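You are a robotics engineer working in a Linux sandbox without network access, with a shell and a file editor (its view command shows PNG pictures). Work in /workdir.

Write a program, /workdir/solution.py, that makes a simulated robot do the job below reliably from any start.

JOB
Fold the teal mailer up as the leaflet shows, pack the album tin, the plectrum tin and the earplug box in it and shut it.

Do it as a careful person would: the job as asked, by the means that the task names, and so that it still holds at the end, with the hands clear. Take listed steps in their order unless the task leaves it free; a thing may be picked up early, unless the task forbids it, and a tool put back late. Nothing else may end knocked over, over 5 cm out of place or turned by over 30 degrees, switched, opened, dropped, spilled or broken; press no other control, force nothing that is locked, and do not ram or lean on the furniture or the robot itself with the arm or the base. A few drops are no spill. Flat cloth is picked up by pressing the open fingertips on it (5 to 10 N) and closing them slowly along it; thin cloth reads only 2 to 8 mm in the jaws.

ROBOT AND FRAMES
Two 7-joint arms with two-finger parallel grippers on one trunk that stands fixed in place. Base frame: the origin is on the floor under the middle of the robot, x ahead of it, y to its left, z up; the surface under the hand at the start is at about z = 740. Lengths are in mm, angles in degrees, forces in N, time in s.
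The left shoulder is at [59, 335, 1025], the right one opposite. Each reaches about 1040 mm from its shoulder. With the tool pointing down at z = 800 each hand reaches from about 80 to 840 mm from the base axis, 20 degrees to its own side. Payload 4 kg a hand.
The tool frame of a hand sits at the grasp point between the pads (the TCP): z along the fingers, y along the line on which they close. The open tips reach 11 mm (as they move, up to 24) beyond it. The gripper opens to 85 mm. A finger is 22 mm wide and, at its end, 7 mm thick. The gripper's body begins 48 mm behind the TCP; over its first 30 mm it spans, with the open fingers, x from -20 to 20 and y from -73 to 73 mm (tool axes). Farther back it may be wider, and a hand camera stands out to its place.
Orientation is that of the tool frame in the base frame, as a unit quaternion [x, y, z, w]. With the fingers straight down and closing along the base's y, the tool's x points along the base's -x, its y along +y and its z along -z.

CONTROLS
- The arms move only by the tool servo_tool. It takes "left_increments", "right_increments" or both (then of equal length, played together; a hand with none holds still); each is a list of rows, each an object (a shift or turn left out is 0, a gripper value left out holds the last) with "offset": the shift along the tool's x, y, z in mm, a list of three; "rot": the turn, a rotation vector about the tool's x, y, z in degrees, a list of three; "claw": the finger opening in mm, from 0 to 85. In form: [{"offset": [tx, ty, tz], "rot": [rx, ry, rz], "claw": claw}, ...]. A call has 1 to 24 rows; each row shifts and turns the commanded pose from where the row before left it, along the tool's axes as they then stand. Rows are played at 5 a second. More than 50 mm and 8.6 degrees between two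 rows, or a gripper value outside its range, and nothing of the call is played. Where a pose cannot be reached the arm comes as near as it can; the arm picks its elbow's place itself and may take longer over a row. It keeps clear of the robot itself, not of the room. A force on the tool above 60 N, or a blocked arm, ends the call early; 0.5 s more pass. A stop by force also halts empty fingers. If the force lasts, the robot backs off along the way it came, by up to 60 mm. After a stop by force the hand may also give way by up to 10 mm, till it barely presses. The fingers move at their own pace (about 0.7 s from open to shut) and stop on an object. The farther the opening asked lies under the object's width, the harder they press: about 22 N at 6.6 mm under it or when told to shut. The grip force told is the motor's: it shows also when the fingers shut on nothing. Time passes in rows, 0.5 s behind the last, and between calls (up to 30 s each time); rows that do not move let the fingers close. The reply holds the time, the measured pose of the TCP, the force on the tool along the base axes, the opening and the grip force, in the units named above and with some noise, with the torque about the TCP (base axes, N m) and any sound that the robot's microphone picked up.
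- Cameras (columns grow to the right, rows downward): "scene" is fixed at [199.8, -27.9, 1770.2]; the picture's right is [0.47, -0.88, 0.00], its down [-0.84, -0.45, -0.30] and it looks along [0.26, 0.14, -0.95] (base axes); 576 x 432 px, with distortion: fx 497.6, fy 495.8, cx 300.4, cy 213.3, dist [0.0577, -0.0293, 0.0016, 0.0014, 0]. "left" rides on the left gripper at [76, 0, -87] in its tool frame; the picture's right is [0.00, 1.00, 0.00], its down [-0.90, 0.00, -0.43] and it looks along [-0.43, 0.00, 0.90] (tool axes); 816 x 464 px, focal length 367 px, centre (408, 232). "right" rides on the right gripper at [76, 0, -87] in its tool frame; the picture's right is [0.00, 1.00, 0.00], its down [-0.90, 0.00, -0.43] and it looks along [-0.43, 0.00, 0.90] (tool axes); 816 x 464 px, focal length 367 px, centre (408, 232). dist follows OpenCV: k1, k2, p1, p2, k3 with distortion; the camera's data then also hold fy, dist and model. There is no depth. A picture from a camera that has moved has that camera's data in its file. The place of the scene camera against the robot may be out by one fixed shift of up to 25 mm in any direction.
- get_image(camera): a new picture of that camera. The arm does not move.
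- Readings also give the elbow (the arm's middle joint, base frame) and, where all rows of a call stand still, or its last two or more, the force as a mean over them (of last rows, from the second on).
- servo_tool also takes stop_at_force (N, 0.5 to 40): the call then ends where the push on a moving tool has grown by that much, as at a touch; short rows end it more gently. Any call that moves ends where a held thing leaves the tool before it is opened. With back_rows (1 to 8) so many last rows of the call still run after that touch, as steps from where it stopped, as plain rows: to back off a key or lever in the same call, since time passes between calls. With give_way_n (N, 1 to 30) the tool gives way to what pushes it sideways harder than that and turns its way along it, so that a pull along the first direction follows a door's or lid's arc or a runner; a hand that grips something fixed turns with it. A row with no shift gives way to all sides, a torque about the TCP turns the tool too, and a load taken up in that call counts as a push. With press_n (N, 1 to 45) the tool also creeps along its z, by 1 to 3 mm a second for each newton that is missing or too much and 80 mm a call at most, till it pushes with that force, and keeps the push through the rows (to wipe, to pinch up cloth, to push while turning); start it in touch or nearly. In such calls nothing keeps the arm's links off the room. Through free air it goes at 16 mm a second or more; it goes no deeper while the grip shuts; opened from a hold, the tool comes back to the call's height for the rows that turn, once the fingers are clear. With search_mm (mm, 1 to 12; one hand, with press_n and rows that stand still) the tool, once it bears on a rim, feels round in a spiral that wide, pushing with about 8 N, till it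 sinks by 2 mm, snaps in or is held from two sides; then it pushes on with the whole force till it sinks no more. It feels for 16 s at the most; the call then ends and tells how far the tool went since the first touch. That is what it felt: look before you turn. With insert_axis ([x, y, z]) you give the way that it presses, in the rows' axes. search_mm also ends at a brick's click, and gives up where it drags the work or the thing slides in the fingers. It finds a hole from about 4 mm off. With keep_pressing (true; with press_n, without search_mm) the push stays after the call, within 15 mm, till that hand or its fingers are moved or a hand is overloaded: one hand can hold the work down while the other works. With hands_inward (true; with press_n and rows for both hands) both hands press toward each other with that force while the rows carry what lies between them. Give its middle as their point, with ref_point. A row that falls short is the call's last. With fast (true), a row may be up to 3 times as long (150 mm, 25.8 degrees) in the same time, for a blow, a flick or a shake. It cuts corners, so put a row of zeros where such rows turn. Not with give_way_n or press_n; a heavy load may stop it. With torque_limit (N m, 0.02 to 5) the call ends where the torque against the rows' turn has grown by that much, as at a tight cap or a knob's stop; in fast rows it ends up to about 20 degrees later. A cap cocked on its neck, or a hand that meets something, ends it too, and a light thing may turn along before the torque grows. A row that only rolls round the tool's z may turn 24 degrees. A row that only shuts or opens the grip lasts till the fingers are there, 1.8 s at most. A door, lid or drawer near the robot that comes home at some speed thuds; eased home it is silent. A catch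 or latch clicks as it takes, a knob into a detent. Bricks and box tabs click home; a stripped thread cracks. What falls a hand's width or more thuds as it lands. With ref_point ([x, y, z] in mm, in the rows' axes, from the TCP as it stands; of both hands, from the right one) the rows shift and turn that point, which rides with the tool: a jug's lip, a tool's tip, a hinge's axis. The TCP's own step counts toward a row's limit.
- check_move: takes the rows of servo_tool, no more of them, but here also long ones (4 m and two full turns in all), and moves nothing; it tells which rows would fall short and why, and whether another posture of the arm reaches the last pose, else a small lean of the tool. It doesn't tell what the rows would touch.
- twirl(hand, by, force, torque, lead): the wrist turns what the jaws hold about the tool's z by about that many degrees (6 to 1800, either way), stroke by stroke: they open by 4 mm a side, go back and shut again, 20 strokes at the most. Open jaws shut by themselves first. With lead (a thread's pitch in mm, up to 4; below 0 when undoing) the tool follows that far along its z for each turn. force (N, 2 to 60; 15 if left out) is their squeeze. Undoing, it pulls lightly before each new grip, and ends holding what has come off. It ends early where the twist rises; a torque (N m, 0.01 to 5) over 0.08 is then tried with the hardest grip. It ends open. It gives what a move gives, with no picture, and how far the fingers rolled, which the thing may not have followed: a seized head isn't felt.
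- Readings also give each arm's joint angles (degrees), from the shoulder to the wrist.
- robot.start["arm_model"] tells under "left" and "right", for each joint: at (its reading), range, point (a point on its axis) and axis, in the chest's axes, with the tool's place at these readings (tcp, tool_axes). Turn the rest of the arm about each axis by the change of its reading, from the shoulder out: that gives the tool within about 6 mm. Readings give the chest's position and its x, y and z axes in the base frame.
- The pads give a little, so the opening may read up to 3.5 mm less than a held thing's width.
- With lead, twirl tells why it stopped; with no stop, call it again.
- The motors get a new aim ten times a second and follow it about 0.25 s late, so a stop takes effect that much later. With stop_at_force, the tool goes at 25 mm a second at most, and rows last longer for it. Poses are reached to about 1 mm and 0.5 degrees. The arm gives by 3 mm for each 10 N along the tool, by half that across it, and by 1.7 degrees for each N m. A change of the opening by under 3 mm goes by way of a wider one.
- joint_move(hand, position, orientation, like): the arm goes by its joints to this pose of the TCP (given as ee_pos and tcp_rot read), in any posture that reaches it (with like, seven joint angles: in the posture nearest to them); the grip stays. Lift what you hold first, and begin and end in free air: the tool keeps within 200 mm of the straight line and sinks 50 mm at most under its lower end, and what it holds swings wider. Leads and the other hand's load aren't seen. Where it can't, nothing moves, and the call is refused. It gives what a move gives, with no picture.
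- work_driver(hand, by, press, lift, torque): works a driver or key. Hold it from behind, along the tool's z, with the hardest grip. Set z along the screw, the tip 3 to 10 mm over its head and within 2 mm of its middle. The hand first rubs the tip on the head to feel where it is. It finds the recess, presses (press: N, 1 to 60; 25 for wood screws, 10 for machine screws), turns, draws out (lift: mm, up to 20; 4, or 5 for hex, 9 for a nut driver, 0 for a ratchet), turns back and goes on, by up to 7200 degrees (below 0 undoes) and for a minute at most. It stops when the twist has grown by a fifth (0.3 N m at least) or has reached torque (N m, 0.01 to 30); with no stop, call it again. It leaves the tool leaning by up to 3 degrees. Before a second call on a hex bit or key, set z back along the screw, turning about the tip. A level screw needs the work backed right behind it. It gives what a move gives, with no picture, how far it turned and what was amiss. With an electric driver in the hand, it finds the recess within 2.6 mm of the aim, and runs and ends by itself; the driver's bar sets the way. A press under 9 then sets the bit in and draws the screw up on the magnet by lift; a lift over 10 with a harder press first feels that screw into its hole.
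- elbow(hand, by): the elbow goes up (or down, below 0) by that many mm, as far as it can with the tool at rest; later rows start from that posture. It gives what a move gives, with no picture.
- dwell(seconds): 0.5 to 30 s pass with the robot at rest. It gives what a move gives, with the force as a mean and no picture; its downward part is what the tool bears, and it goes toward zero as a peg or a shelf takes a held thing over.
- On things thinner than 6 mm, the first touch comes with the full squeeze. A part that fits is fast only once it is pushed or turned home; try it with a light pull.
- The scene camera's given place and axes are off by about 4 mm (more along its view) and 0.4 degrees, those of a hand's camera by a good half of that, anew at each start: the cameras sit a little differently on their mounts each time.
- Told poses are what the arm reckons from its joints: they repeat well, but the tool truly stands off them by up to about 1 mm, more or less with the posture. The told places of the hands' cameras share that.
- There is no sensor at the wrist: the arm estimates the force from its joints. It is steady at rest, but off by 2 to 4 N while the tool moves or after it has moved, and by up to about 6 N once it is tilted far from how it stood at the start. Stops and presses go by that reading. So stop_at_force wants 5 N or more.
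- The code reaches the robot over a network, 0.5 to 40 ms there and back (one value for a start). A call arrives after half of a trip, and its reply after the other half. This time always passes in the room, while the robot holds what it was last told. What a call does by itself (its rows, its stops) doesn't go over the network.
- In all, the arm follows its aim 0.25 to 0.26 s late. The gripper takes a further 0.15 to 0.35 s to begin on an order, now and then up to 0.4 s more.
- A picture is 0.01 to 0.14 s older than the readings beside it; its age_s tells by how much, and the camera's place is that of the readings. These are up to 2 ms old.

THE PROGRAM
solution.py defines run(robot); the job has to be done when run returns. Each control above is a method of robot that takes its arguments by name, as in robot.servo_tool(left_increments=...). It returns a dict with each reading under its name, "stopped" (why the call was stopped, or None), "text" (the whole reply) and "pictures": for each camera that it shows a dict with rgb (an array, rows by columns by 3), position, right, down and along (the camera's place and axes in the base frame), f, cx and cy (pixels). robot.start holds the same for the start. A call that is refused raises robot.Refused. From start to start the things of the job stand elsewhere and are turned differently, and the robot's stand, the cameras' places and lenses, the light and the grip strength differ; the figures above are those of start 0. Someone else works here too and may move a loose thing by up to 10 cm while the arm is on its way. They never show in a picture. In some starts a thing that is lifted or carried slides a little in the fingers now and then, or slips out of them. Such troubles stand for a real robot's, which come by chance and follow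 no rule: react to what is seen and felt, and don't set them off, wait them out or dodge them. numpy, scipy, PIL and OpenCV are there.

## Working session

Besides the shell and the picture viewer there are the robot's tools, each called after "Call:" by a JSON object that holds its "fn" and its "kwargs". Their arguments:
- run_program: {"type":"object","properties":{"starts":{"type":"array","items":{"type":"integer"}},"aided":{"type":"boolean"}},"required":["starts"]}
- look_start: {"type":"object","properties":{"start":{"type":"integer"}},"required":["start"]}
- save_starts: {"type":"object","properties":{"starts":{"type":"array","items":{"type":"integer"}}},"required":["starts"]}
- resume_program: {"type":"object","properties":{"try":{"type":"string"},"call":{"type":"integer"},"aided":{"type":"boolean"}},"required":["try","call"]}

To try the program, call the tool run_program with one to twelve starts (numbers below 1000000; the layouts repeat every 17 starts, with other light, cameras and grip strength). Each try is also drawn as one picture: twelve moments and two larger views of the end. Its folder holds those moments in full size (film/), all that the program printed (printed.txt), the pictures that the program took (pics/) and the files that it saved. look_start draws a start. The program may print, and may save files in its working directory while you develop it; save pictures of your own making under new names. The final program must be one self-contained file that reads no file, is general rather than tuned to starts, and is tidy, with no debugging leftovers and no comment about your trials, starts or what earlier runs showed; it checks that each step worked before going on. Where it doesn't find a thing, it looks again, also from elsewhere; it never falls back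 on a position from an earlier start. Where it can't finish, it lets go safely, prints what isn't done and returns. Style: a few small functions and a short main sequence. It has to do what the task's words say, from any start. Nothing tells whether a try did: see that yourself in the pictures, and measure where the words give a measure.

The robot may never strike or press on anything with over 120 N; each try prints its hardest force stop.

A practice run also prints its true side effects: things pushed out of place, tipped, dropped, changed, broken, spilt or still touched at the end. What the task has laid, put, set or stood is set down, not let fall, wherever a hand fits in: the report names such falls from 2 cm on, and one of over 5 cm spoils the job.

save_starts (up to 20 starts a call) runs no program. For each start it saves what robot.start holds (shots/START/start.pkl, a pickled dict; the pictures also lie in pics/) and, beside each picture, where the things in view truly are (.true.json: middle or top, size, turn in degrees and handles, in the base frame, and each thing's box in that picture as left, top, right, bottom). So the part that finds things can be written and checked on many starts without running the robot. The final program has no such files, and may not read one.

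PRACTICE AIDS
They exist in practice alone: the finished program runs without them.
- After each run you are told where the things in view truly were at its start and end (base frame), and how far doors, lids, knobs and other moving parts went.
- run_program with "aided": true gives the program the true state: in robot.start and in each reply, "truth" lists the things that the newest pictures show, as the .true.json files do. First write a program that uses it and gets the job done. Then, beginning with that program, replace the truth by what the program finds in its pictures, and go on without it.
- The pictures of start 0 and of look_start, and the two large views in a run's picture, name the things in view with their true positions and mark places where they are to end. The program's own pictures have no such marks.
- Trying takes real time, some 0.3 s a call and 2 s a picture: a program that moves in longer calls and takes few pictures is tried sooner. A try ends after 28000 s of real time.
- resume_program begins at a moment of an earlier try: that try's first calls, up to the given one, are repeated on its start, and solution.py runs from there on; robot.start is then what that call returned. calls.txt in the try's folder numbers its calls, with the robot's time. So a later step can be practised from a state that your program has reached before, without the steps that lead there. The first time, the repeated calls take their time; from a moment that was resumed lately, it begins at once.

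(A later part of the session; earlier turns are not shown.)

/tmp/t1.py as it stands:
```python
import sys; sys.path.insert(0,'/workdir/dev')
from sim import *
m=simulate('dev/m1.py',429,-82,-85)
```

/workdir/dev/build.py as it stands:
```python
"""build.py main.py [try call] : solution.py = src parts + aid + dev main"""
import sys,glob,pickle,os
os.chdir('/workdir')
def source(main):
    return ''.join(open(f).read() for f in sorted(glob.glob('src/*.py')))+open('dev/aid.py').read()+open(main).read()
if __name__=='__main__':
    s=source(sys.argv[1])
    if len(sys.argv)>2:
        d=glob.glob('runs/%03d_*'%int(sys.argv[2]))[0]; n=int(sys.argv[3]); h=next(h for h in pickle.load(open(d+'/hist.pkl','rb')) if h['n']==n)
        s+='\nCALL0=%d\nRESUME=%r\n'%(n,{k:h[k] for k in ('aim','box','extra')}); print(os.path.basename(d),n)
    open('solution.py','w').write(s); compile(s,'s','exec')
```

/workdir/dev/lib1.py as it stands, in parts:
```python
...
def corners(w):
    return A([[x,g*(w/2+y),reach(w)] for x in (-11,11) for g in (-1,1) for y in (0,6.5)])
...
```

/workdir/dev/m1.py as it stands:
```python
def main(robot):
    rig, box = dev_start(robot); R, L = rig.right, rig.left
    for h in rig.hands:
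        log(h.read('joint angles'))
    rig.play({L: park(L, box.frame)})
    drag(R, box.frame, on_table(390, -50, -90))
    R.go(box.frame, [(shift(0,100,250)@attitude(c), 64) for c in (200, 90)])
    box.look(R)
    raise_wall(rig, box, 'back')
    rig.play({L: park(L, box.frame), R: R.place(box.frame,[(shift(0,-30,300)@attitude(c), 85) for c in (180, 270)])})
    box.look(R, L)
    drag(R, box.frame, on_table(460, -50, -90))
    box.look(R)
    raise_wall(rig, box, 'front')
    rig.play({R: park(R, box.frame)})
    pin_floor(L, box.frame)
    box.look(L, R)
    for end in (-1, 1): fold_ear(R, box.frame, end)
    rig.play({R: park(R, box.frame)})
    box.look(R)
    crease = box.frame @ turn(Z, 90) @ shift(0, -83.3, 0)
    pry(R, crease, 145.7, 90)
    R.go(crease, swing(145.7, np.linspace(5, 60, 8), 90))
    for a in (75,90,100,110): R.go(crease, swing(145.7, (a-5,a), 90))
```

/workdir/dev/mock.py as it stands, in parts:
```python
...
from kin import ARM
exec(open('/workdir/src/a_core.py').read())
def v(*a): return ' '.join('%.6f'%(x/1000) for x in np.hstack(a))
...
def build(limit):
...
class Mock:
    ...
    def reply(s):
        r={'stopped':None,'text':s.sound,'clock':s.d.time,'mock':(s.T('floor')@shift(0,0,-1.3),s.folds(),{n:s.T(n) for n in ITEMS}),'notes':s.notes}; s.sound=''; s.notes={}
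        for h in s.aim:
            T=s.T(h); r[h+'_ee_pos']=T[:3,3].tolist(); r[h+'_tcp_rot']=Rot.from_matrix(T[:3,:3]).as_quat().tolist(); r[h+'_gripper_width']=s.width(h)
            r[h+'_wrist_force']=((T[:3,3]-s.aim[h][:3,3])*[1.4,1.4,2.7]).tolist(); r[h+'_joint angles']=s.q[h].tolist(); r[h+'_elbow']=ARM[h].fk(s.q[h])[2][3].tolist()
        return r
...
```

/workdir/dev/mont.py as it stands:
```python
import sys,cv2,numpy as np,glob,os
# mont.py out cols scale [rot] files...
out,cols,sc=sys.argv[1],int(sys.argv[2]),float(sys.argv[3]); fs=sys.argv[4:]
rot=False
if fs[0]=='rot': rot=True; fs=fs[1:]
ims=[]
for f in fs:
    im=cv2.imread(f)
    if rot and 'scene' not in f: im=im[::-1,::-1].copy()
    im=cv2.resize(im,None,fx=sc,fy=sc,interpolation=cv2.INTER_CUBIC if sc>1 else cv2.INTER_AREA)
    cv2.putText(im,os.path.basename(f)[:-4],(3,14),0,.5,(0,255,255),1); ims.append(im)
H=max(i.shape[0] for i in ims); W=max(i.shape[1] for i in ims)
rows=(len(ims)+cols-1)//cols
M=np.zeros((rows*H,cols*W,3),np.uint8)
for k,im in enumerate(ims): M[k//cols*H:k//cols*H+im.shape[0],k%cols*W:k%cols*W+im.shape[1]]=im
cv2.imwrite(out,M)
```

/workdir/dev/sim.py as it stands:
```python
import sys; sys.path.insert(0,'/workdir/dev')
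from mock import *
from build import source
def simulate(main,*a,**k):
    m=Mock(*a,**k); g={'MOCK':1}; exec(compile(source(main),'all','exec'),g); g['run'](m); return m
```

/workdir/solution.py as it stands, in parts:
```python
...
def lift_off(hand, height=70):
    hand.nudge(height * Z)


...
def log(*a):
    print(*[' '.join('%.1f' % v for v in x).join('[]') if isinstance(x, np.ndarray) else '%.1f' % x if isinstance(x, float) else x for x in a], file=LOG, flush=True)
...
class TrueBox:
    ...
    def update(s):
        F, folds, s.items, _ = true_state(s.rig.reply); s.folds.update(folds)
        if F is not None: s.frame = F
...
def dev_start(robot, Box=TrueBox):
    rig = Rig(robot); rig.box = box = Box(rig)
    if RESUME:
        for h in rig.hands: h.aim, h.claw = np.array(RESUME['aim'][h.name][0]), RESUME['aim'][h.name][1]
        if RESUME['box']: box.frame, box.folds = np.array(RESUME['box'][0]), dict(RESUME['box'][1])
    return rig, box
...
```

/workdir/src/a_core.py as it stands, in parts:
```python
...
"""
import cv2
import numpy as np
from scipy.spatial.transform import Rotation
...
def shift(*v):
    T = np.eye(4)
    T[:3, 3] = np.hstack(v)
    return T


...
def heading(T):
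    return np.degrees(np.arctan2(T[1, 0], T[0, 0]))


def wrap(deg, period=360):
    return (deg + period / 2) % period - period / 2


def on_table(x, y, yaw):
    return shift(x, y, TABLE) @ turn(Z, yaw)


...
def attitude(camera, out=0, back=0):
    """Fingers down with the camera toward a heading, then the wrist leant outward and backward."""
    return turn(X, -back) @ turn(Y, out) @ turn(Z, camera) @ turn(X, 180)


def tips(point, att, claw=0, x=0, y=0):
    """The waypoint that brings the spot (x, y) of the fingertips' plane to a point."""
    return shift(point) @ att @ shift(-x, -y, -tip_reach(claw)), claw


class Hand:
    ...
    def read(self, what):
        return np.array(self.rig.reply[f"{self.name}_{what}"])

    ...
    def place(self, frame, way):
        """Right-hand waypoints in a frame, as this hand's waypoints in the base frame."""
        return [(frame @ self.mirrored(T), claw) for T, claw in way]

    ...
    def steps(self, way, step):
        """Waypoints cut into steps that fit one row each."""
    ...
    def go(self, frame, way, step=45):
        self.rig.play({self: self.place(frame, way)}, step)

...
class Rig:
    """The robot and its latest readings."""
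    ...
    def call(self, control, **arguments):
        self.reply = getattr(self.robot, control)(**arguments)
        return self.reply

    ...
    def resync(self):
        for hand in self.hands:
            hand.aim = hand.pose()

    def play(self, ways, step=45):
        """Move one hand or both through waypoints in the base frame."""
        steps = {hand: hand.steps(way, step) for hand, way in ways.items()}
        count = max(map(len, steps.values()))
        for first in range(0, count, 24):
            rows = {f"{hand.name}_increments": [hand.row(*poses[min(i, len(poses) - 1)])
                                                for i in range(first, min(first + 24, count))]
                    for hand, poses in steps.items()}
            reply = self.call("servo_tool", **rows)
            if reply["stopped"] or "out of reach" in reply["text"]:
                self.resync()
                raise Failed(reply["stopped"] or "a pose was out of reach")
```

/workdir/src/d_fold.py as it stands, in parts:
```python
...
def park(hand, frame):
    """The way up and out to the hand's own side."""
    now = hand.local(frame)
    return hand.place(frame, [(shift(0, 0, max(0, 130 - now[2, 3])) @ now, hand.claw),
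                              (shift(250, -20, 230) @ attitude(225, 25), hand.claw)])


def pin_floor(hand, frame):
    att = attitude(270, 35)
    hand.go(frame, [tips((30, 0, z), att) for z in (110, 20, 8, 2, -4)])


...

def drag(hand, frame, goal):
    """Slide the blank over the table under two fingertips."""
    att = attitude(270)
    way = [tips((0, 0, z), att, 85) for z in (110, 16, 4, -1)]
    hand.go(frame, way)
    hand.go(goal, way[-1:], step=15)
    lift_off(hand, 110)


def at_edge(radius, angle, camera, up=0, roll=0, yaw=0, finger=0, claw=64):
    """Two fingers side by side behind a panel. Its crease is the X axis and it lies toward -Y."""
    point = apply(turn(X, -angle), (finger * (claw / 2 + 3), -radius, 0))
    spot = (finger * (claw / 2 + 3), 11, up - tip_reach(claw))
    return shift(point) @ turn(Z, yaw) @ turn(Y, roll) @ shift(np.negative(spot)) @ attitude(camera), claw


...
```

Call:
{"fn": "run_program", "kwargs": {"starts": [1,18], "aided": true}}

```text
start 1: the program ran to its end; ended at 12 s after 6 calls; force stops 0; side effects: none; picture: runs/012_start1/film.png
truly, at the start (base frame, mm): teal mailer middle [429.0, -82.0, 741.0], turned -85.0 degrees; album tin middle [444.0, 276.0, 748.0], turned -146.0 degrees; teal mailer inside top [433.0, -81.0, 743.0], turned -85.0 degrees; plectrum tin middle [640.0, 145.0, 748.0], turned -165.0 degrees; earplug box middle [663.0, -289.0, 748.0], turned 156.0 degrees; teal mailer left inner wall middle [413.0, 114.0, 741.0], turned to 0.0 degrees (shut 90.0, open 0.0); teal mailer left wall top middle [416.0, 76.0, 741.0], turned to 0.0 degrees (shut 90.0, open 0.0); teal mailer left back ear middle [508.0, 29.0, 741.0], turned to 0.0 degrees (shut 90.0, open 0.0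); teal mailer left outer wall middle [419.0, 37.0, 741.0], turned to -0.0 degrees (shut 90.0, open 0.0); teal mailer left lid wing middle [597.0, 31.0, 741.0], turned to 0.0 degrees (shut 90.0, open 0.0); teal mailer right back ear middle [526.0, -178.0, 741.0], turned to 0.0 degrees (shut 90.0, open 0.0); teal mailer right wall top middle [443.0, -239.0, 741.0], turned to 0.0 degrees (shut 90.0, open 0.0); teal mailer right outer wall middle [440.0, -200.0, 741.0], turned to -0.0 degrees (shut 90.0, open 0.0); teal mailer right inner wall middle [446.0, -277.0, 741.0], turned to 0.0 degrees (shut 90.0, open 0.0); teal mailer right lid wing middle [614.0, -164.0, 741.0], turned to 0.0 degrees (shut 90.0, open 0.0); teal mailer back wall middle [519.0, -74.0, 741.0], turned to -0.0 degrees (shut 90.0, open 0.0)
truly, at the end (base frame, mm): teal mailer middle [403.0, -64.0, 742.0], turned -88.0 degrees; album tin middle [444.0, 276.0, 748.0], turned -146.0 degrees; teal mailer inside top [407.0, -64.0, 743.0], turned -88.0 degrees; plectrum tin middle [640.0, 145.0, 748.0], turned -165.0 degrees; earplug box middle [663.0, -289.0, 748.0], turned 156.0 degrees; teal mailer left inner wall middle [398.0, 132.0, 742.0], turned to -0.0 degrees (shut 90.0, open 0.0); teal mailer left wall top middle [399.0, 93.0, 742.0], turned to -0.0 degrees (shut 90.0, open 0.0); teal mailer back wall middle [493.0, -62.0, 741.0], turned to -0.0 degrees (shut 90.0, open 0.0); teal mailer left outer wall middle [400.0, 55.0, 742.0], turned to 0.0 degrees (shut 90.0, open 0.0); teal mailer lid middle [580.0, -59.0, 741.0], turned to 0.0 degrees (shut 90.0, open 0.0); teal mailer right back ear middle [494.0, -166.0, 742.0], turned to 0.0 degrees (shut 90.0, open 0.0); teal mailer right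 lid wing middle [583.0, -158.0, 742.0], turned to 0.0 degrees (shut 90.0, open 0.0); teal mailer left front ear middle [312.0, 37.0, 742.0], turned to 0.0 degrees (shut 90.0, open 0.0); teal mailer left back ear middle [488.0, 42.0, 742.0], turned to 0.2 degrees (shut 90.0, open 0.0); teal mailer left lid wing middle [577.0, 39.0, 742.0], turned to 0.1 degrees (shut 90.0, open 0.0); teal mailer tuck flap middle [665.0, -57.0, 742.0], turned to 0.0 degrees (shut 90.0, open 0.0)
truly, parts that move: teal mailer left inner wall turns from 90 (shut) to 0 (open) degrees: 0 at the start, 0 to 0 on the way, -0 at the end; teal mailer left wall top turns from 90 (shut) to 0 (open) degrees: 0 at the start, 0 to 0 on the way, -0 at the end; teal mailer left back ear turns from 90 (shut) to 0 (open) degrees: 0 at the start, 0 to 0.2 on the way, 0.2 at the end; teal mailer left outer wall turns from 90 (shut) to 0 (open) degrees: -0 at the start, -0 to 0.1 on the way, 0 at the end; teal mailer left lid wing turns from 90 (shut) to 0 (open) degrees: 0 at the start, 0 to 0.1 on the way, 0.1 at the end; teal mailer right back ear turns from 90 (shut) to 0 (open) degrees: 0 at the start, 0 to 0 on the way, 0 at the end; teal mailer right wall top turns from 90 (shut) to 0 (open) degrees: 0 at the start, 0 to 0 on the way, -0 at the end; teal mailer right outer wall turns from 90 (shut) to 0 (open) degrees: -0 at the start, -0 to -0 on the way, 0 at the end

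start 18: the program ran to its end; ended at 12 s after 6 calls; force stops 0; side effects: none; picture: runs/012_start18/film.png
truly, at the start (base frame, mm): teal mailer middle [429.0, -82.0, 741.0], turned -85.0 degrees; album tin middle [444.0, 276.0, 748.0], turned -146.0 degrees; teal mailer inside top [433.0, -81.0, 743.0], turned -85.0 degrees; plectrum tin middle [640.0, 145.0, 748.0], turned -165.0 degrees; earplug box middle [663.0, -289.0, 748.0], turned 156.0 degrees; teal mailer right wall top middle [443.0, -239.0, 741.0], turned to 0.0 degrees (shut 90.0, open 0.0); teal mailer right back ear middle [526.0, -178.0, 741.0], turned to 0.0 degrees (shut 90.0, open 0.0); teal mailer right outer wall middle [440.0, -200.0, 741.0], turned to -0.0 degrees (shut 90.0, open 0.0); teal mailer right inner wall middle [446.0, -277.0, 741.0], turned to 0.0 degrees (shut 90.0, open 0.0); teal mailer right lid wing middle [614.0, -164.0, 741.0], turned to 0.0 degrees (shut 90.0, open 0.0); teal mailer right front ear middle [351.0, -193.0, 741.0], turned to -0.0 degrees (shut 90.0, open 0.0); teal mailer back wall middle [519.0, -74.0, 741.0], turned to -0.0 degrees (shut 90.0, open 0.0); teal mailer lid middle [606.0, -66.0, 741.0], turned to -0.0 degrees (shut 90.0, open 0.0); teal mailer left inner wall middle [413.0, 114.0, 741.0], turned to 0.0 degrees (shut 90.0, open 0.0); teal mailer front wall middle [341.0, -89.0, 741.0], turned to 0.0 degrees (shut 90.0, open 0.0); teal mailer left wall top middle [416.0, 76.0, 741.0], turned to 0.0 degrees (shut 90.0, open 0.0)
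truly, at the end (base frame, mm): teal mailer middle [403.0, -65.0, 742.0], turned -89.0 degrees; album tin middle [444.0, 276.0, 748.0], turned -146.0 degrees; teal mailer inside top [407.0, -65.0, 743.0], turned -89.0 degrees; plectrum tin middle [640.0, 145.0, 748.0], turned -165.0 degrees; earplug box middle [663.0, -289.0, 748.0], turned 156.0 degrees; teal mailer left inner wall middle [398.0, 131.0, 742.0], turned to -0.0 degrees (shut 90.0, open 0.0); teal mailer left wall top middle [399.0, 93.0, 742.0], turned to -0.0 degrees (shut 90.0, open 0.0); teal mailer back wall middle [493.0, -63.0, 742.0], turned to -0.0 degrees (shut 90.0, open 0.0); teal mailer left outer wall middle [400.0, 54.0, 742.0], turned to 0.0 degrees (shut 90.0, open 0.0); teal mailer lid middle [581.0, -60.0, 742.0], turned to 0.0 degrees (shut 90.0, open 0.0); teal mailer right back ear middle [494.0, -167.0, 742.0], turned to 0.0 degrees (shut 90.0, open 0.0); teal mailer right lid wing middle [583.0, -159.0, 742.0], turned to 0.2 degrees (shut 90.0, open 0.0); teal mailer left front ear middle [313.0, 37.0, 742.0], turned to 0.2 degrees (shut 90.0, open 0.0); teal mailer left lid wing middle [578.0, 38.0, 742.0], turned to 0.0 degrees (shut 90.0, open 0.0); teal mailer left back ear middle [489.0, 41.0, 742.0], turned to 0.2 degrees (shut 90.0, open 0.0); teal mailer tuck flap middle [665.0, -58.0, 742.0], turned to 0.0 degrees (shut 90.0, open 0.0)
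truly, parts that move: teal mailer right wall top turns from 90 (shut) to 0 (open) degrees: 0 at the start, 0 to 0 on the way, 0 at the end; teal mailer right back ear turns from 90 (shut) to 0 (open) degrees: 0 at the start, 0 to 0 on the way, 0 at the end; teal mailer right outer wall turns from 90 (shut) to 0 (open) degrees: -0 at the start, -0 to -0 on the way, -0 at the end; teal mailer right inner wall turns from 90 (shut) to 0 (open) degrees: 0 at the start, 0 to 0 on the way, 0 at the end; teal mailer right lid wing turns from 90 (shut) to 0 (open) degrees: 0 at the start, 0 to 0.2 on the way, 0.2 at the end; teal mailer right front ear turns from 90 (shut) to 0 (open) degrees: -0 at the start, -0 to -0 on the way, 0 at the end; teal mailer back wall turns from 90 (shut) to 0 (open) degrees: -0 at the start, -0 to -0 on the way, -0 at the end; teal mailer lid turns from 90 (shut) to 0 (open) degrees: -0 at the start, -0 to -0 on the way, 0 at the end
```

```bash
cd /workdir; ls runs | tail -2; cat runs/012*/log.txt | cut -c1-200
```

```text
012_start1
012_start18
[-10.6 31.6 -44.4 86.1 22.7 71.6 143.2]
[-22.0 32.6 -62.6 80.9 28.8 83.6 140.1]
1 2s main L [-245.9 -19.7 220.3] e [-0.4 0.2 0.0] w 85.0 F [1.8 0.2 0.8] BOX [429.4 -81.7 -85.1 0.0]
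2 5s drag R [0.1 -0.3 3.1] e [0.1 -0.4 3.8] w 85.8 F [1.2 -0.2 9.1]
3 6s drag R [-14.2 -11.2 3.1] e [0.8 2.2 3.8] w 85.8 F [-1.0 2.7 8.4] BOX [403.9 -64.6 -88.4 0.0]
4 7s lift_off R [-14.6 -13.8 109.1] e [0.2 -1.2 0.1] w 85.0 F [1.0 -0.5 1.7] BOX [403.0 -64.4 -88.5 0.0]
5 12s main R [12.9 125.3 233.2] e [0.6 -0.4 0.8] w 64.4 F [-0.5 2.1 2.6]
Traceback (most recent call last):
  File "solution.py", line 359, in run
    try: main(robot)
         ~~~~^^^^^^^
  File "solution.py", line 369, in main
    box.look(R)
    ~~~~~~~~^^^
  File "solution.py", line 349, in look
    for c in cams: s.rig.call('get_image', camera=getattr(c, 'name', c)); s.update()
                   ~~~~~~~~~~^^^^^^^^^^^^^^^^^^^^^^^^^^^^^^^^^^^^^^^^^^^
  File "solution.py", line 318, in logged
    out = [HIST[-1]['n'], '%.0fs' % r['clock'], next(f.f_code.co_name for f in iter_frames() if f.f_code.co_name not in ('logged', 'play', 'go', 'nudge', 'wait', '<genexpr>', '<listcomp>', 'iter_frame
                                    ~^^^^^^^^^
KeyError: 'clock'

[-0.3 15.8 -32.7 84.3 8.5 82.4 147.4]
[-20.1 29.5 -54.2 84.7 24.2 78.1 144.5]
1 2s main L [-245.4 -19.4 220.0] e [0.2 0.5 -0.3] w 85.1 F [1.4 4.4 -1.5] BOX [429.4 -81.7 -85.1 0.0]
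2 5s drag R [-0.1 -0.1 2.6] e [-0.0 -0.1 3.4] w 85.6 F [1.6 -0.2 8.7]
3 6s drag R [-14.7 -11.3 2.6] e [0.8 2.3 3.4] w 85.6 F [3.8 2.7 3.9] BOX [404.0 -65.2 -88.6 0.0]
4 7s lift_off R [-14.9 -13.6 109.1] e [0.5 -0.5 0.1] w 85.1 F [0.7 0.5 0.0]
5 12s main R [10.7 125.9 233.1] e [-0.4 0.5 0.9] w 63.9 F [0.9 0.9 0.2]
Traceback (most recent call last):
  File "solution.py", line 359, in run
    try: main(robot)
         ~~~~^^^^^^^
  File "solution.py", line 369, in main
    box.look(R)
    ~~~~~~~~^^^
  File "solution.py", line 349, in look
    for c in cams: s.rig.call('get_image', camera=getattr(c, 'name', c)); s.update()
                   ~~~~~~~~~~^^^^^^^^^^^^^^^^^^^^^^^^^^^^^^^^^^^^^^^^^^^
  File "solution.py", line 318, in logged
    out = [HIST[-1]['n'], '%.0fs' % r['clock'], next(f.f_code.co_name for f in iter_frames() if f.f_code.co_name not in ('logged', 'play', 'go', 'nudge', 'wait', '<genexpr>', '<listcomp>', 'iter_frame
                                    ~^^^^^^^^^
KeyError: 'clock'
```

```bash
cd /workdir && python3 - <<'E'
s=open('src/a_core.py').read()
s=s.replace("""        self.reply = getattr(self.robot, control)(**arguments)
""","""        self.reply = {**self.reply, **getattr(self.robot, control)(**arguments)}
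""")
open('src/a_core.py','w').write(s)
E
ls -la --time-style=full-iso runs/012*/log.txt runs/012*/solution.py runs/012*/film.png runs/012*/pics/*.png | cut -c30-
cat > dev/m2.py <<'E'
def main(robot):
    import time
    rig, box = dev_start(robot); R, L = rig.right, rig.left
    att = attitude(270); s=-1; t=time.time()
    for depth,step,w in ((-1,4,85),(-7,4,85),(-7,15,85),(1,8,85),(-12,8,85),(-5,8,0)):
        box.update(); F=box.frame; log('---',depth,step,w,time.time()-t)
        way = [tips((0, 0, z), att, w) for z in (12, 4, depth)]
        R.go(F, way); R.go(F@shift(s*50,0,0), way[-1:], step=step); lift_off(R,20); s=-s
E
python3 dev/build.py dev/m2.py 12 4
```

```text
069 1970-01-01 00:00:00.000000000 +0000 runs/012_start1/film.png
225 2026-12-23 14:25:14.939374692 +0000 runs/012_start1/log.txt
780 1970-01-01 00:00:00.000000000 +0000 runs/012_start1/pics/000_left.png
008 1970-01-01 00:00:00.000000000 +0000 runs/012_start1/pics/000_right.png
397 1970-01-01 00:00:00.000000000 +0000 runs/012_start1/pics/000_scene.png
914 1970-01-01 00:00:00.000000000 +0000 runs/012_start1/pics/008_right.png
276 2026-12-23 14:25:02.996112553 +0000 runs/012_start1/solution.py
395 1970-01-01 00:00:00.000000000 +0000 runs/012_start18/film.png
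195 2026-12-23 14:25:15.495374716 +0000 runs/012_start18/log.txt
625 1970-01-01 00:00:00.000000000 +0000 runs/012_start18/pics/000_left.png
424 1970-01-01 00:00:00.000000000 +0000 runs/012_start18/pics/000_right.png
024 1970-01-01 00:00:00.000000000 +0000 runs/012_start18/pics/000_scene.png
736 1970-01-01 00:00:00.000000000 +0000 runs/012_start18/pics/008_right.png
276 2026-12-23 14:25:03.504660697 +0000 runs/012_start18/solution.py
012_start1 4
```

Call:
{"fn": "resume_program", "kwargs": {"try": "012_start1", "call": 4, "aided": true}}

```text
start 1: the program ran to its end; ended at 18 s after 6 calls; force stops 0; side effects: none; picture: runs/013_start1/film.png
truly, at the start (base frame, mm): teal mailer middle [429.0, -82.0, 741.0], turned -85.0 degrees; album tin middle [444.0, 276.0, 748.0], turned -146.0 degrees; teal mailer inside top [433.0, -81.0, 743.0], turned -85.0 degrees; plectrum tin middle [640.0, 145.0, 748.0], turned -165.0 degrees; earplug box middle [663.0, -289.0, 748.0], turned 156.0 degrees; teal mailer left inner wall middle [413.0, 114.0, 741.0], turned to 0.0 degrees (shut 90.0, open 0.0); teal mailer left wall top middle [416.0, 76.0, 741.0], turned to 0.0 degrees (shut 90.0, open 0.0); teal mailer left back ear middle [508.0, 29.0, 741.0], turned to 0.0 degrees (shut 90.0, open 0.0); teal mailer left outer wall middle [419.0, 37.0, 741.0], turned to -0.0 degrees (shut 90.0, open 0.0); teal mailer left lid wing middle [597.0, 31.0, 741.0], turned to 0.0 degrees (shut 90.0, open 0.0); teal mailer right back ear middle [526.0, -178.0, 741.0], turned to 0.0 degrees (shut 90.0, open 0.0); teal mailer right wall top middle [443.0, -239.0, 741.0], turned to 0.0 degrees (shut 90.0, open 0.0); teal mailer right outer wall middle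 [440.0, -200.0, 741.0], turned to -0.0 degrees (shut 90.0, open 0.0); teal mailer right inner wall middle [446.0, -277.0, 741.0], turned to 0.0 degrees (shut 90.0, open 0.0); teal mailer right lid wing middle [614.0, -164.0, 741.0], turned to 0.0 degrees (shut 90.0, open 0.0); teal mailer back wall middle [519.0, -74.0, 741.0], turned to -0.0 degrees (shut 90.0, open 0.0)
truly, at the end (base frame, mm): teal mailer middle [404.0, -56.0, 742.0], turned -89.0 degrees; album tin middle [444.0, 276.0, 748.0], turned -146.0 degrees; teal mailer inside top [408.0, -56.0, 743.0], turned -89.0 degrees; plectrum tin middle [640.0, 145.0, 748.0], turned -165.0 degrees; earplug box middle [663.0, -289.0, 748.0], turned 156.0 degrees; teal mailer right outer wall middle [406.0, -175.0, 742.0], turned to 0.0 degrees (shut 90.0, open 0.0); teal mailer front wall middle [315.0, -58.0, 742.0], turned to 0.2 degrees (shut 90.0, open 0.0); teal mailer back wall middle [494.0, -55.0, 742.0], turned to -0.0 degrees (shut 90.0, open 0.0); teal mailer right front ear middle [318.0, -161.0, 742.0], turned to 0.2 degrees (shut 90.0, open 0.0); teal mailer right back ear middle [494.0, -158.0, 742.0], turned to 0.3 degrees (shut 90.0, open 0.0); teal mailer right wall top middle [407.0, -214.0, 742.0], turned to -0.0 degrees (shut 90.0, open 0.0); teal mailer left outer wall middle [402.0, 63.0, 742.0], turned to 0.1 degrees (shut 90.0, open 0.0); teal mailer left front ear middle [315.0, 46.0, 742.0], turned to 0.0 degrees (shut 90.0, open 0.0); teal mailer left back ear middle [491.0, 49.0, 742.0], turned to 0.5 degrees (shut 90.0, open 0.0); teal mailer right inner wall middle [408.0, -252.0, 742.0], turned to 0.0 degrees (shut 90.0, open 0.0); teal mailer lid middle [582.0, -53.0, 742.0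], turned to -0.0 degrees (shut 90.0, open 0.0)
truly, parts that move: teal mailer left inner wall turns from 90 (shut) to 0 (open) degrees: 0 at the start, 0 to 0 on the way, 0 at the end; teal mailer left wall top turns from 90 (shut) to 0 (open) degrees: 0 at the start, 0 to 0 on the way, 0 at the end; teal mailer left back ear turns from 90 (shut) to 0 (open) degrees: 0 at the start, 0 to 0.5 on the way, 0.5 at the end; teal mailer left outer wall turns from 90 (shut) to 0 (open) degrees: -0 at the start, -0 to 0.2 on the way, 0.1 at the end; teal mailer left lid wing turns from 90 (shut) to 0 (open) degrees: 0 at the start, 0 to 0 on the way, 0 at the end; teal mailer right back ear turns from 90 (shut) to 0 (open) degrees: 0 at the start, 0 to 0.3 on the way, 0.3 at the end; teal mailer right wall top turns from 90 (shut) to 0 (open) degrees: 0 at the start, 0 to 0 on the way, -0 at the end; teal mailer right outer wall turns from 90 (shut) to 0 (open) degrees: -0 at the start, -0 to -0 on the way, 0 at the end
```

```bash
cd /workdir && cat > dev/last.sh <<'E'
#!/bin/bash
# last.sh [n pictures] [cols] [scale]
cd /workdir; D=$(ls -d runs/* | tail -1); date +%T; cut -c1-230 $D/log.txt
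[ -n "$1" ] && python3 dev/mont.py /tmp/a.png ${2:-3} ${3:-.7} $(ls $D/pics/*.png | tail -$1)
true
E
dev/last.sh
```

```text
14:26:29
--- -1 4 85 0.0
5 9s main R [0.5 -0.3 3.1] e [0.5 -0.3 3.8] w 85.8 F [2.1 -1.9 11.4] BOX [403.0 -64.4 -88.5 0.0]
6 12s main R [-19.5 -1.3 2.8] e [2.6 0.2 3.5] w 85.8 F [4.2 0.7 11.3] BOX [403.3 -36.5 -89.7 0.0]
7 13s lift_off R [-21.5 -1.8 20.2] e [0.5 -0.5 1.2] w 85.0 F [-0.1 -0.4 3.0]
--- -7 4 85 8.2
8 14s main R [0.3 -0.3 2.6] e [0.3 -0.4 9.3] w 85.8 F [3.8 -2.7 21.9]
9 17s main R [25.4 -1.0 2.2] e [-6.3 0.9 8.4] w 86.8 F [-6.5 -3.1 17.2] BOX [404.9 -54.4 -89.1 0.0]
10 18s lift_off R [30.7 -2.2 11.0] e [0.4 -0.8 -2.0] w 85.0 F [-0.4 -0.4 3.3] BOX [404.3 -56.0 -89.0 0.0] stopped in row 1 (right hand): the held thing left the tool; the commanded pose is now the measured one
go(F@shift(s*50,0,0), way[-1:], step=step); lift_off(R,20); s=-s
                                                                ~~~~~~~~^^^^^^
  File "solution.py", line 196, in lift_off
    hand.nudge(height * Z)
    ~~~~~~~~~~^^^^^^^^^^^^
  File "solution.py", line 157, in nudge
    self.rig.play({self: [(shift(by) @ self.aim, self.claw if claw is None else claw)]}, step)
    ~~~~~~~~~~~~~^^^^^^^^^^^^^^^^^^^^^^^^^^^^^^^^^^^^^^^^^^^^^^^^^^^^^^^^^^^^^^^^^^^^^^^^^^^^^
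  File "solution.py", line 190, in play
    raise Failed(reply["stopped"] or "a pose was out of reach")
<run_path>.Failed: stopped in row 1 (right hand): the held thing left the tool; the commanded pose is now the measured one
```

```bash
cd /workdir
python3 - <<'E'
s=open('src/a_core.py').read()
s=s.replace("import cv2\n","import re\n\nimport cv2\n")
s=s.replace("""            if reply["stopped"] or "out of reach" in reply["text"]:
""","""            if "left the tool" in (reply["stopped"] or ""):  # also told where the fingers only let go of card
                done = first + int(re.search(r"\\d+", reply["stopped"])[0]) - 1
                rest = {hand: steps.get(hand, [])[done:] or [(hand.aim, hand.claw)] for hand in self.hands}
                self.resync()
                return self.play(rest, step)
            if reply["stopped"] or "out of reach" in reply["text"]:
""")
open('src/a_core.py','w').write(s)
s=open('src/d_fold.py').read()
a=s.index('def drag'); b=s.index('def at_edge')
s=s[:a]+'''def slide(rig, frames, corners):
    """Take the blank through frames with the left and right fingertips in two of its inner corners."""
    def way(hand, frame, z):
        x, y = corners[hand.sign > 0]
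        camera = 90 * round(wrap(180 - hand.sign * 45 - heading(frames[len(frames) // 2])) / 90)
        return frame @ tips((144 * x, 69.5 * y, z), attitude(camera))[0], 0

    rig.play({hand: [way(hand, frames[0], z) for z in (100, 14, 3, -0.5)] for hand in rig.hands})
    rig.play({hand: [way(hand, frame, -0.5) for frame in frames[1:]] for hand in rig.hands}, step=14)
    rig.play({hand: [way(hand, frames[-1], z) for z in (8, 100)] for hand in rig.hands})


'''+s[b:]
s=s.replace("for z in (110, 20, 8, 2, -4)","for z in (110, 20, 8, 2, -7)")
open('src/d_fold.py','w').write(s)
s=open('dev/m1.py').read()
s=s.replace("""    for h in rig.hands:
        log(h.read('joint angles'))
    rig.play({L: park(L, box.frame)})
    drag(R, box.frame, on_table(390, -50, -90))
""","""    slide(rig, [box.frame, on_table(390, -50, -90)], ((-1,1),(1,-1)))
    rig.play({L: park(L, box.frame)})
""")
s=s.replace("drag(R, box.frame, on_table(460, -50, -90))","slide(rig, [box.frame, on_table(460, -50, -90)], ((-1,-1),(1,-1)))\n    rig.play({h: park(h, box.frame) for h in rig.hands})")
s=s.replace("R: R.place(box.frame,[(shift(0,-30,300)@attitude(c), 85) for c in (180, 270)])","R: R.place(box.frame,[(shift(150,100,300)@attitude(160), 64)])+park(R, box.frame)[1:]")
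open('dev/m1.py','w').write(s)
E
python3 /tmp/t1.py | grep -E '\{|slide|Trace|Error'; python3 dev/build.py dev/m1.py
```

```text
1 4s slide L [-144.0 69.5 -0.0] e [-0.0 0.0 0.5] w -0.3 R [144.0 -69.5 -0.0] e [0.0 0.0 0.5] w -0.3 BOX [429.0 -82.0 -85.0 0.0]
2 6s slide L [-146.3 60.9 -0.0] e [0.4 0.5 0.5] w -0.4 R [140.1 -81.6 -0.0] e [0.5 0.5 0.5] w -0.4 BOX [400.9 -53.5 -89.3 0.0]
3 7s slide L [-146.3 60.9 100.0] e [0.0 0.0 -0.0] w -0.3 R [140.0 -81.7 100.0] e [0.0 -0.0 -0.0] w -0.3
22 51s slide L [-144.0 -69.5 -0.0] e [0.0 0.0 0.5] w -0.3 R [144.0 -69.5 -0.0] e [-0.0 0.0 0.5] w -0.3
23 52s slide L [-144.9 -60.8 -0.0] e [0.0 -0.7 0.5] w -0.5 R [143.1 -60.8 -0.0] e [0.1 -0.7 0.5] w -0.5 BOX [450.6 -50.9 -90.0 0.0]
24 54s slide L [-144.9 -60.7 100.0] e [-0.0 0.0 -0.0] w -0.3 R [143.1 -60.7 100.0] e [0.0 -0.0 -0.0] w -0.3
30 64s pry R [0.5 -137.6 7.4] e [0.6 -6.6 -0.1] w 64.0 BOX [451.9 -51.1 -89.8 0.0] front=11 {!near l.camera r.knucklea 0}
31 66s raise_wall R [-0.6 -96.7 49.1] e [0.1 -1.5 0.4] w 64.1 front=64 {!near l.camera r.knucklea 21} {!near l.camera r.folla 18}
32 68s raise_wall R [-0.9 -136.3 18.6] e [0.0 -0.0 0.0] w 64.0 front=28 {!near l.camera r.knucklea 21}
43 95s fold_ear R [59.6 -27.0 22.3] e [1.8 0.4 0.3] w -0.4 Rfe=137 {r.fingera>right front ear 2}
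46 105s fold_ear R [59.4 26.4 22.0] e [1.3 -0.7 0.0] w -0.5 back=68 lid=1 Rbe=132 {r.fingerb>right back ear 2} {l.backbox>left wing 1}
```

Call:
{"fn": "run_program", "kwargs": {"starts": [1], "aided": true}}

```text
start 1: the program ran to its end; ended at 136 s after 59 calls; force stops 0; side effects: order box is still touched; order box right inner is still touched; order box flap is still touched; picture: runs/014_start1/film.png
truly, at the start (base frame, mm): teal mailer middle [429.0, -82.0, 741.0], turned -85.0 degrees; album tin middle [444.0, 276.0, 748.0], turned -146.0 degrees; teal mailer inside top [433.0, -81.0, 743.0], turned -85.0 degrees; plectrum tin middle [640.0, 145.0, 748.0], turned -165.0 degrees; earplug box middle [663.0, -289.0, 748.0], turned 156.0 degrees; teal mailer left inner wall middle [413.0, 114.0, 741.0], turned to 0.0 degrees (shut 90.0, open 0.0); teal mailer left wall top middle [416.0, 76.0, 741.0], turned to 0.0 degrees (shut 90.0, open 0.0); teal mailer left back ear middle [508.0, 29.0, 741.0], turned to 0.0 degrees (shut 90.0, open 0.0); teal mailer left outer wall middle [419.0, 37.0, 741.0], turned to -0.0 degrees (shut 90.0, open 0.0); teal mailer left lid wing middle [597.0, 31.0, 741.0], turned to 0.0 degrees (shut 90.0, open 0.0); teal mailer right back ear middle [526.0, -178.0, 741.0], turned to 0.0 degrees (shut 90.0, open 0.0); teal mailer right wall top middle [443.0, -239.0, 741.0], turned to 0.0 degrees (shut 90.0, open 0.0); teal mailer right outer wall middle [440.0, -200.0, 741.0], turned to -0.0 degrees (shut 90.0, open 0.0); teal mailer right inner wall middle [446.0, -277.0, 741.0], turned to 0.0 degrees (shut 90.0, open 0.0); teal mailer right lid wing middle [614.0, -164.0, 741.0], turned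 to 0.0 degrees (shut 90.0, open 0.0); teal mailer back wall middle [519.0, -74.0, 741.0], turned to -0.0 degrees (shut 90.0, open 0.0)
truly, at the end (base frame, mm): teal mailer middle [478.0, -85.0, 754.0], turned -90.0 degrees; album tin middle [444.0, 276.0, 748.0], turned -146.0 degrees; teal mailer inside top [482.0, -84.0, 756.0], turned -90.0 degrees; plectrum tin middle [640.0, 145.0, 748.0], turned -165.0 degrees; earplug box middle [663.0, -289.0, 748.0], turned 156.0 degrees; teal mailer right inner wall middle [478.0, -117.0, 867.0], turned to 3.7 degrees (shut 90.0, open 0.0); teal mailer right wall top middle [478.0, -140.0, 837.0], turned to 11.9 degrees (shut 90.0, open 0.0); teal mailer left outer wall middle [477.0, 33.0, 742.0], turned to 9.2 degrees (shut 90.0, open 0.0); teal mailer left front ear middle [389.0, 18.0, 742.0], turned to 8.5 degrees (shut 90.0, open 0.0); teal mailer right outer wall middle [478.0, -154.0, 801.0], turned to 101.9 degrees (shut 90.0, open 0.0); teal mailer left wall top middle [477.0, 72.0, 742.0], turned to -0.3 degrees (shut 90.0, open 0.0); teal mailer tuck flap middle [531.0, -64.0, 887.0], turned to 0.7 degrees (shut 90.0, open 0.0); teal mailer front wall middle [389.0, -85.0, 754.0], turned to 0.1 degrees (shut 90.0, open 0.0); teal mailer left back ear middle [564.0, 20.0, 749.0], turned to 7.5 degrees (shut 90.0, open 0.0); teal mailer right lid wing middle [575.0, -172.0, 831.0], turned to 0.1 degrees (shut 90.0, open 0.0); teal mailer left inner wall middle [477.0, 110.0, 742.0], turned to 0.3 degrees (shut 90.0, open 0.0)
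truly, parts that move: teal mailer left inner wall turns from 90 (shut) to 0 (open) degrees: 0 at the start, 0 to 0.9 on the way, 0.3 at the end; teal mailer left wall top turns from 90 (shut) to 0 (open) degrees: 0 at the start, -0.8 to 0 on the way, -0.3 at the end; teal mailer left back ear turns from 90 (shut) to 0 (open) degrees: 0 at the start, 0 to 7.5 on the way, 7.5 at the end; teal mailer left outer wall turns from 90 (shut) to 0 (open) degrees: -0 at the start, -0 to 9.2 on the way, 9.2 at the end; teal mailer left lid wing turns from 90 (shut) to 0 (open) degrees: 0 at the start, -14.6 to 0.1 on the way, 0.1 at the end; teal mailer right back ear turns from 90 (shut) to 0 (open) degrees: 0 at the start, -1.5 to 0 on the way, -1.5 at the end; teal mailer right wall top turns from 90 (shut) to 0 (open) degrees: 0 at the start, 0 to 21.7 on the way, 11.9 at the end; teal mailer right outer wall turns from 90 (shut) to 0 (open) degrees: -0 at the start, -0 to 101.9 on the way, 101.9 at the end
```

```bash
cd /workdir && dev/last.sh
```

```text
14:30:49
1 4s slide L [-144.0 69.8 -0.1] e [-0.2 0.4 0.4] w 0.0 F [-0.7 2.7 2.0] R [144.1 -70.1 -0.2] e [0.0 -0.5 0.3] w 0.0 F [-0.6 0.9 4.2] BOX [429.5 -81.6 -85.1 0.0]
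2 5s slide L [-142.1 61.7 -0.0] e [0.0 0.5 0.5] w 0.0 F [0.5 2.7 2.0] R [141.4 -88.5 0.1] e [0.1 -1.3 0.6] w 0.0 F [0.2 -1.0 2.6] BOX [403.0 -50.0 -88.2 0.0]
3 7s slide L [-141.4 62.9 100.4] e [0.3 0.6 0.4] w 0.0 F [1.1 1.0 -1.0] R [140.9 -87.3 100.5] e [-0.3 -0.5 0.5] w 0.0 F [-1.7 0.1 2.8]
4 9s main L [-205.8 -6.1 208.2] e [-0.1 -0.3 -0.1] w 0.0 F [1.3 1.7 -1.2] BOX [402.2 -49.7 -88.0 0.0]
5 13s main R [27.8 125.8 231.8] e [0.0 -0.4 -0.4] w 63.7 F [0.4 0.3 3.0]
7 15s raise_wall R [0.3 313.5 99.3] e [0.3 -0.9 -0.6] w 63.7 F [0.9 0.3 1.5]
8 18s pin_floor L [-30.0 -0.2 3.8] e [0.3 0.0 10.7] w 0.0 F [-4.8 -1.9 25.8]
9 20s pry R [1.4 308.3 1.5] e [3.9 5.2 1.7] w 63.7 F [1.2 11.3 2.6] BOX [401.3 -50.5 -88.7 0.0]
10 22s pry R [-1.2 307.8 10.5] e [4.2 6.7 3.1] w 63.7 F [2.4 13.5 3.7] flap=2 lid=4
11 25s raise_wall R [-2.9 167.5 202.0] e [0.1 0.5 -0.3] w 64.0 F [-1.5 0.0 3.0] flap=7 back=41 lid=30
12 27s raise_wall R [-4.6 295.6 77.0] e [0.1 -0.1 0.6] w 63.7 F [-0.4 -2.4 3.4] flap=1 back=13 lid=11
13 28s lift_off L [-30.7 1.0 62.3] e [0.5 0.0 -0.6] w 0.0 F [2.6 0.8 0.2]
14 32s pin_side L [-175.1 -0.1 7.0] e [1.2 0.6 9.7] w 72.4 F [1.4 -0.0 26.6]
15 36s raise_wall R [-1.1 20.3 42.1] e [0.0 -1.9 7.2] w 65.5 F [1.4 -8.6 19.8] lid=141 back=60 flap=-1 Lwing=-6 Rwing=-6
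16 43s raise_wall lid=143 flap=-4 Lwing=-15 Rwing=-15
17 44s raise_wall R [-3.8 15.2 87.7] e [-1.0 -147.4 -168.5] w 64.0 F [-1.4 0.0 7.0] BOX [403.0 -51.1 -88.5 0.0] flap=-1 lid=114 back=49 Lwing=0 Rwing=0 stopped in row 4 (right hand): the held thing left the tool; the commanded pos
18 47s raise_wall L [-175.8 -1.4 6.9] e [1.1 0.7 9.5] w 72.8 F [1.3 -3.1 31.4] R [-1.3 162.6 251.6] e [1.1 0.4 -4.5] w 63.7 F [-0.6 -1.4 2.9] lid=90
19 48s lift_off L [-176.2 -1.5 39.9] e [-0.1 0.7 -26.6] w 69.6 F [0.6 1.1 -0.3] stopped in row 2 (left hand): the held thing left the tool; the commanded pose is now the measured one
20 49s lift_off L [-176.3 -2.8 66.1] e [-0.1 -0.6 -0.5] w 69.6 F [0.4 0.9 0.3] R [-2.6 162.6 257.0] e [-0.1 0.2 0.9] w 63.7 F [1.3 -0.6 2.4]
21 54s main L [-244.8 -23.4 214.8] e [-0.4 -0.7 -0.6] w 69.6 F [0.9 0.3 0.1] R [241.0 -19.7 214.8] e [-0.2 -0.6 0.9] w 63.7 F [-2.5 -0.5 2.6]
24 57s slide L [-144.4 -69.6 -0.0] e [-0.5 -0.1 0.5] w 0.0 F [-1.1 1.7 5.2] R [144.5 -70.2 0.1] e [0.4 -0.8 0.6] w 0.0 F [-1.0 -1.3 2.0]
25 58s slide L [-143.6 -61.3 0.1] e [-1.2 0.3 0.6] w 0.0 F [-0.6 -1.1 3.9] R [145.8 -61.4 0.1] e [0.1 0.2 0.6] w 0.0 F [-0.6 -0.1 3.3] BOX [452.0 -48.4 -90.0 0.0]
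26 60s slide L [-143.0 -62.5 99.7] e [-0.6 -1.1 -0.3] w 0.0 F [-1.6 2.3 -1.0] R [145.5 -62.1 100.8] e [-0.0 -0.6 0.8] w 0.0 F [-0.5 0.3 1.7]
27 62s main L [-237.9 -75.9 208.5] e [-1.1 -0.9 0.2] w 0.0 F [0.2 2.4 1.0] R [243.4 -63.1 208.0] e [0.6 -0.2 -0.3] w 0.0 F [-1.4 -0.6 4.8]
29 64s raise_wall R [0.5 -146.4 100.5] e [0.4 -1.2 0.5] w 64.0 F [2.4 1.9 0.8] lid=87 back=45
30 67s pin_floor L [-68.1 -24.0 4.2] e [0.1 -0.2 11.2] w 0.0 F [-4.6 -5.2 24.0] BOX [474.0 -87.3 -91.5 0.0] back=42 lid=89
31 69s pry R [-35.8 -156.9 0.8] e [0.4 -1.3 0.9] w 64.0 F [0.4 -1.7 1.9]
32 71s pry R [-34.4 -154.5 8.3] e [0.1 -1.2 0.8] w 64.0 F [-1.0 0.1 3.5]
33 73s raise_wall R [-36.2 -118.8 49.8] e [-0.1 -1.1 1.1] w 64.0 F [-1.9 -0.2 3.2]
34 74s raise_wall R [-34.6 -160.1 19.5] e [0.1 -1.4 0.9] w 64.0 F [0.2 -0.5 3.8]
35 75s lift_off L [-69.0 -24.3 62.2] e [-0.6 -0.6 -0.7] w 0.0 F [1.1 -0.2 -0.8]
36 79s pin_side L [-213.9 -23.9 5.6] e [-0.3 3.2 8.3] w 72.4 F [1.5 1.1 18.3]
37 82s raise_wall R [-38.3 -45.2 35.3] e [-0.4 -1.2 0.8] w 64.0 F [-0.1 -1.1 3.8] lid=86
39 91s raise_wall R [-35.4 -129.8 97.8] e [0.4 -1.4 0.9] w 64.0 F [-1.1 1.3 3.3]
40 92s lift_off L [-214.0 -28.2 66.6] e [-0.7 -1.0 -0.0] w 70.0 F [0.8 1.9 -0.4]
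41 95s main R [204.0 -37.0 213.9] e [-0.7 0.2 0.0] w 64.0 F [-0.9 -0.1 4.0]
42 99s pin_floor L [-68.0 -24.3 4.0] e [0.0 -0.7 10.9] w 0.0 F [-3.4 -3.9 25.6]
45 104s fold_ear R [57.5 -27.3 22.6] e [-0.1 0.0 0.5] w 0.0 F [-2.0 -0.0 6.9]
47 111s fold_ear R [163.3 -23.2 50.7] e [-1.2 -0.5 0.6] w 0.0 F [-0.9 -0.7 6.5]
48 116s fold_ear R [58.0 23.3 22.9] e [-0.5 -0.6 0.8] w 0.0 F [0.8 -4.2 6.7] BOX [476.3 -87.1 -90.2 0.0] back=34 lid=84
50 123s fold_ear R [165.1 15.6 50.0] e [-0.2 -0.7 -0.1] w 0.0 F [-2.4 -1.0 6.2]
51 125s main R [239.1 -28.2 208.0] e [-0.2 -0.8 -0.4] w 0.0 F [-1.0 -1.0 2.1]
53 129s pry R [247.4 -2.6 0.5] e [9.3 -1.0 0.6] w 64.0 F [17.0 0.6 5.0]
54 130s pry R [245.7 -1.1 7.6] e [8.8 0.6 -0.0] w 64.4 F [13.5 2.0 4.4] BOX [477.4 -86.0 -89.8 0.0] Rinner=5 Rtop=4
55 132s main R [168.8 -3.0 113.0] e [-0.0 -0.9 0.3] w 64.4 F [0.8 -0.3 4.0] Rinner=12 Rtop=22 Rwall=42
56 133s main R [132.5 -2.8 123.9] e [-0.2 -1.0 -0.4] w 64.0 F [1.7 0.3 3.5] Rinner=9 Rtop=18 Rwall=61
57 135s main R [95.9 -2.9 128.3] e [0.3 -1.2 0.5] w 64.4 F [2.4 -0.7 2.1] Rinner=6 Rtop=14 Rwall=82
58 136s main R [73.9 -1.8 127.1] e [2.0 -0.1 1.4] w 64.4 F [3.7 0.5 5.0] BOX [477.7 -85.1 -89.7 3.0] Lwall=3 Lfe=3 Rwall=91
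59 136s main R [54.1 -2.4 121.1] e [3.1 -0.5 1.8] w 64.4 F [4.8 -1.9 7.0] BOX [477.9 -82.1 -89.4 9.0] Rinner=4 Rtop=12 Lwall=9 Lfe=8 Rwall=102 Lbe=8
```

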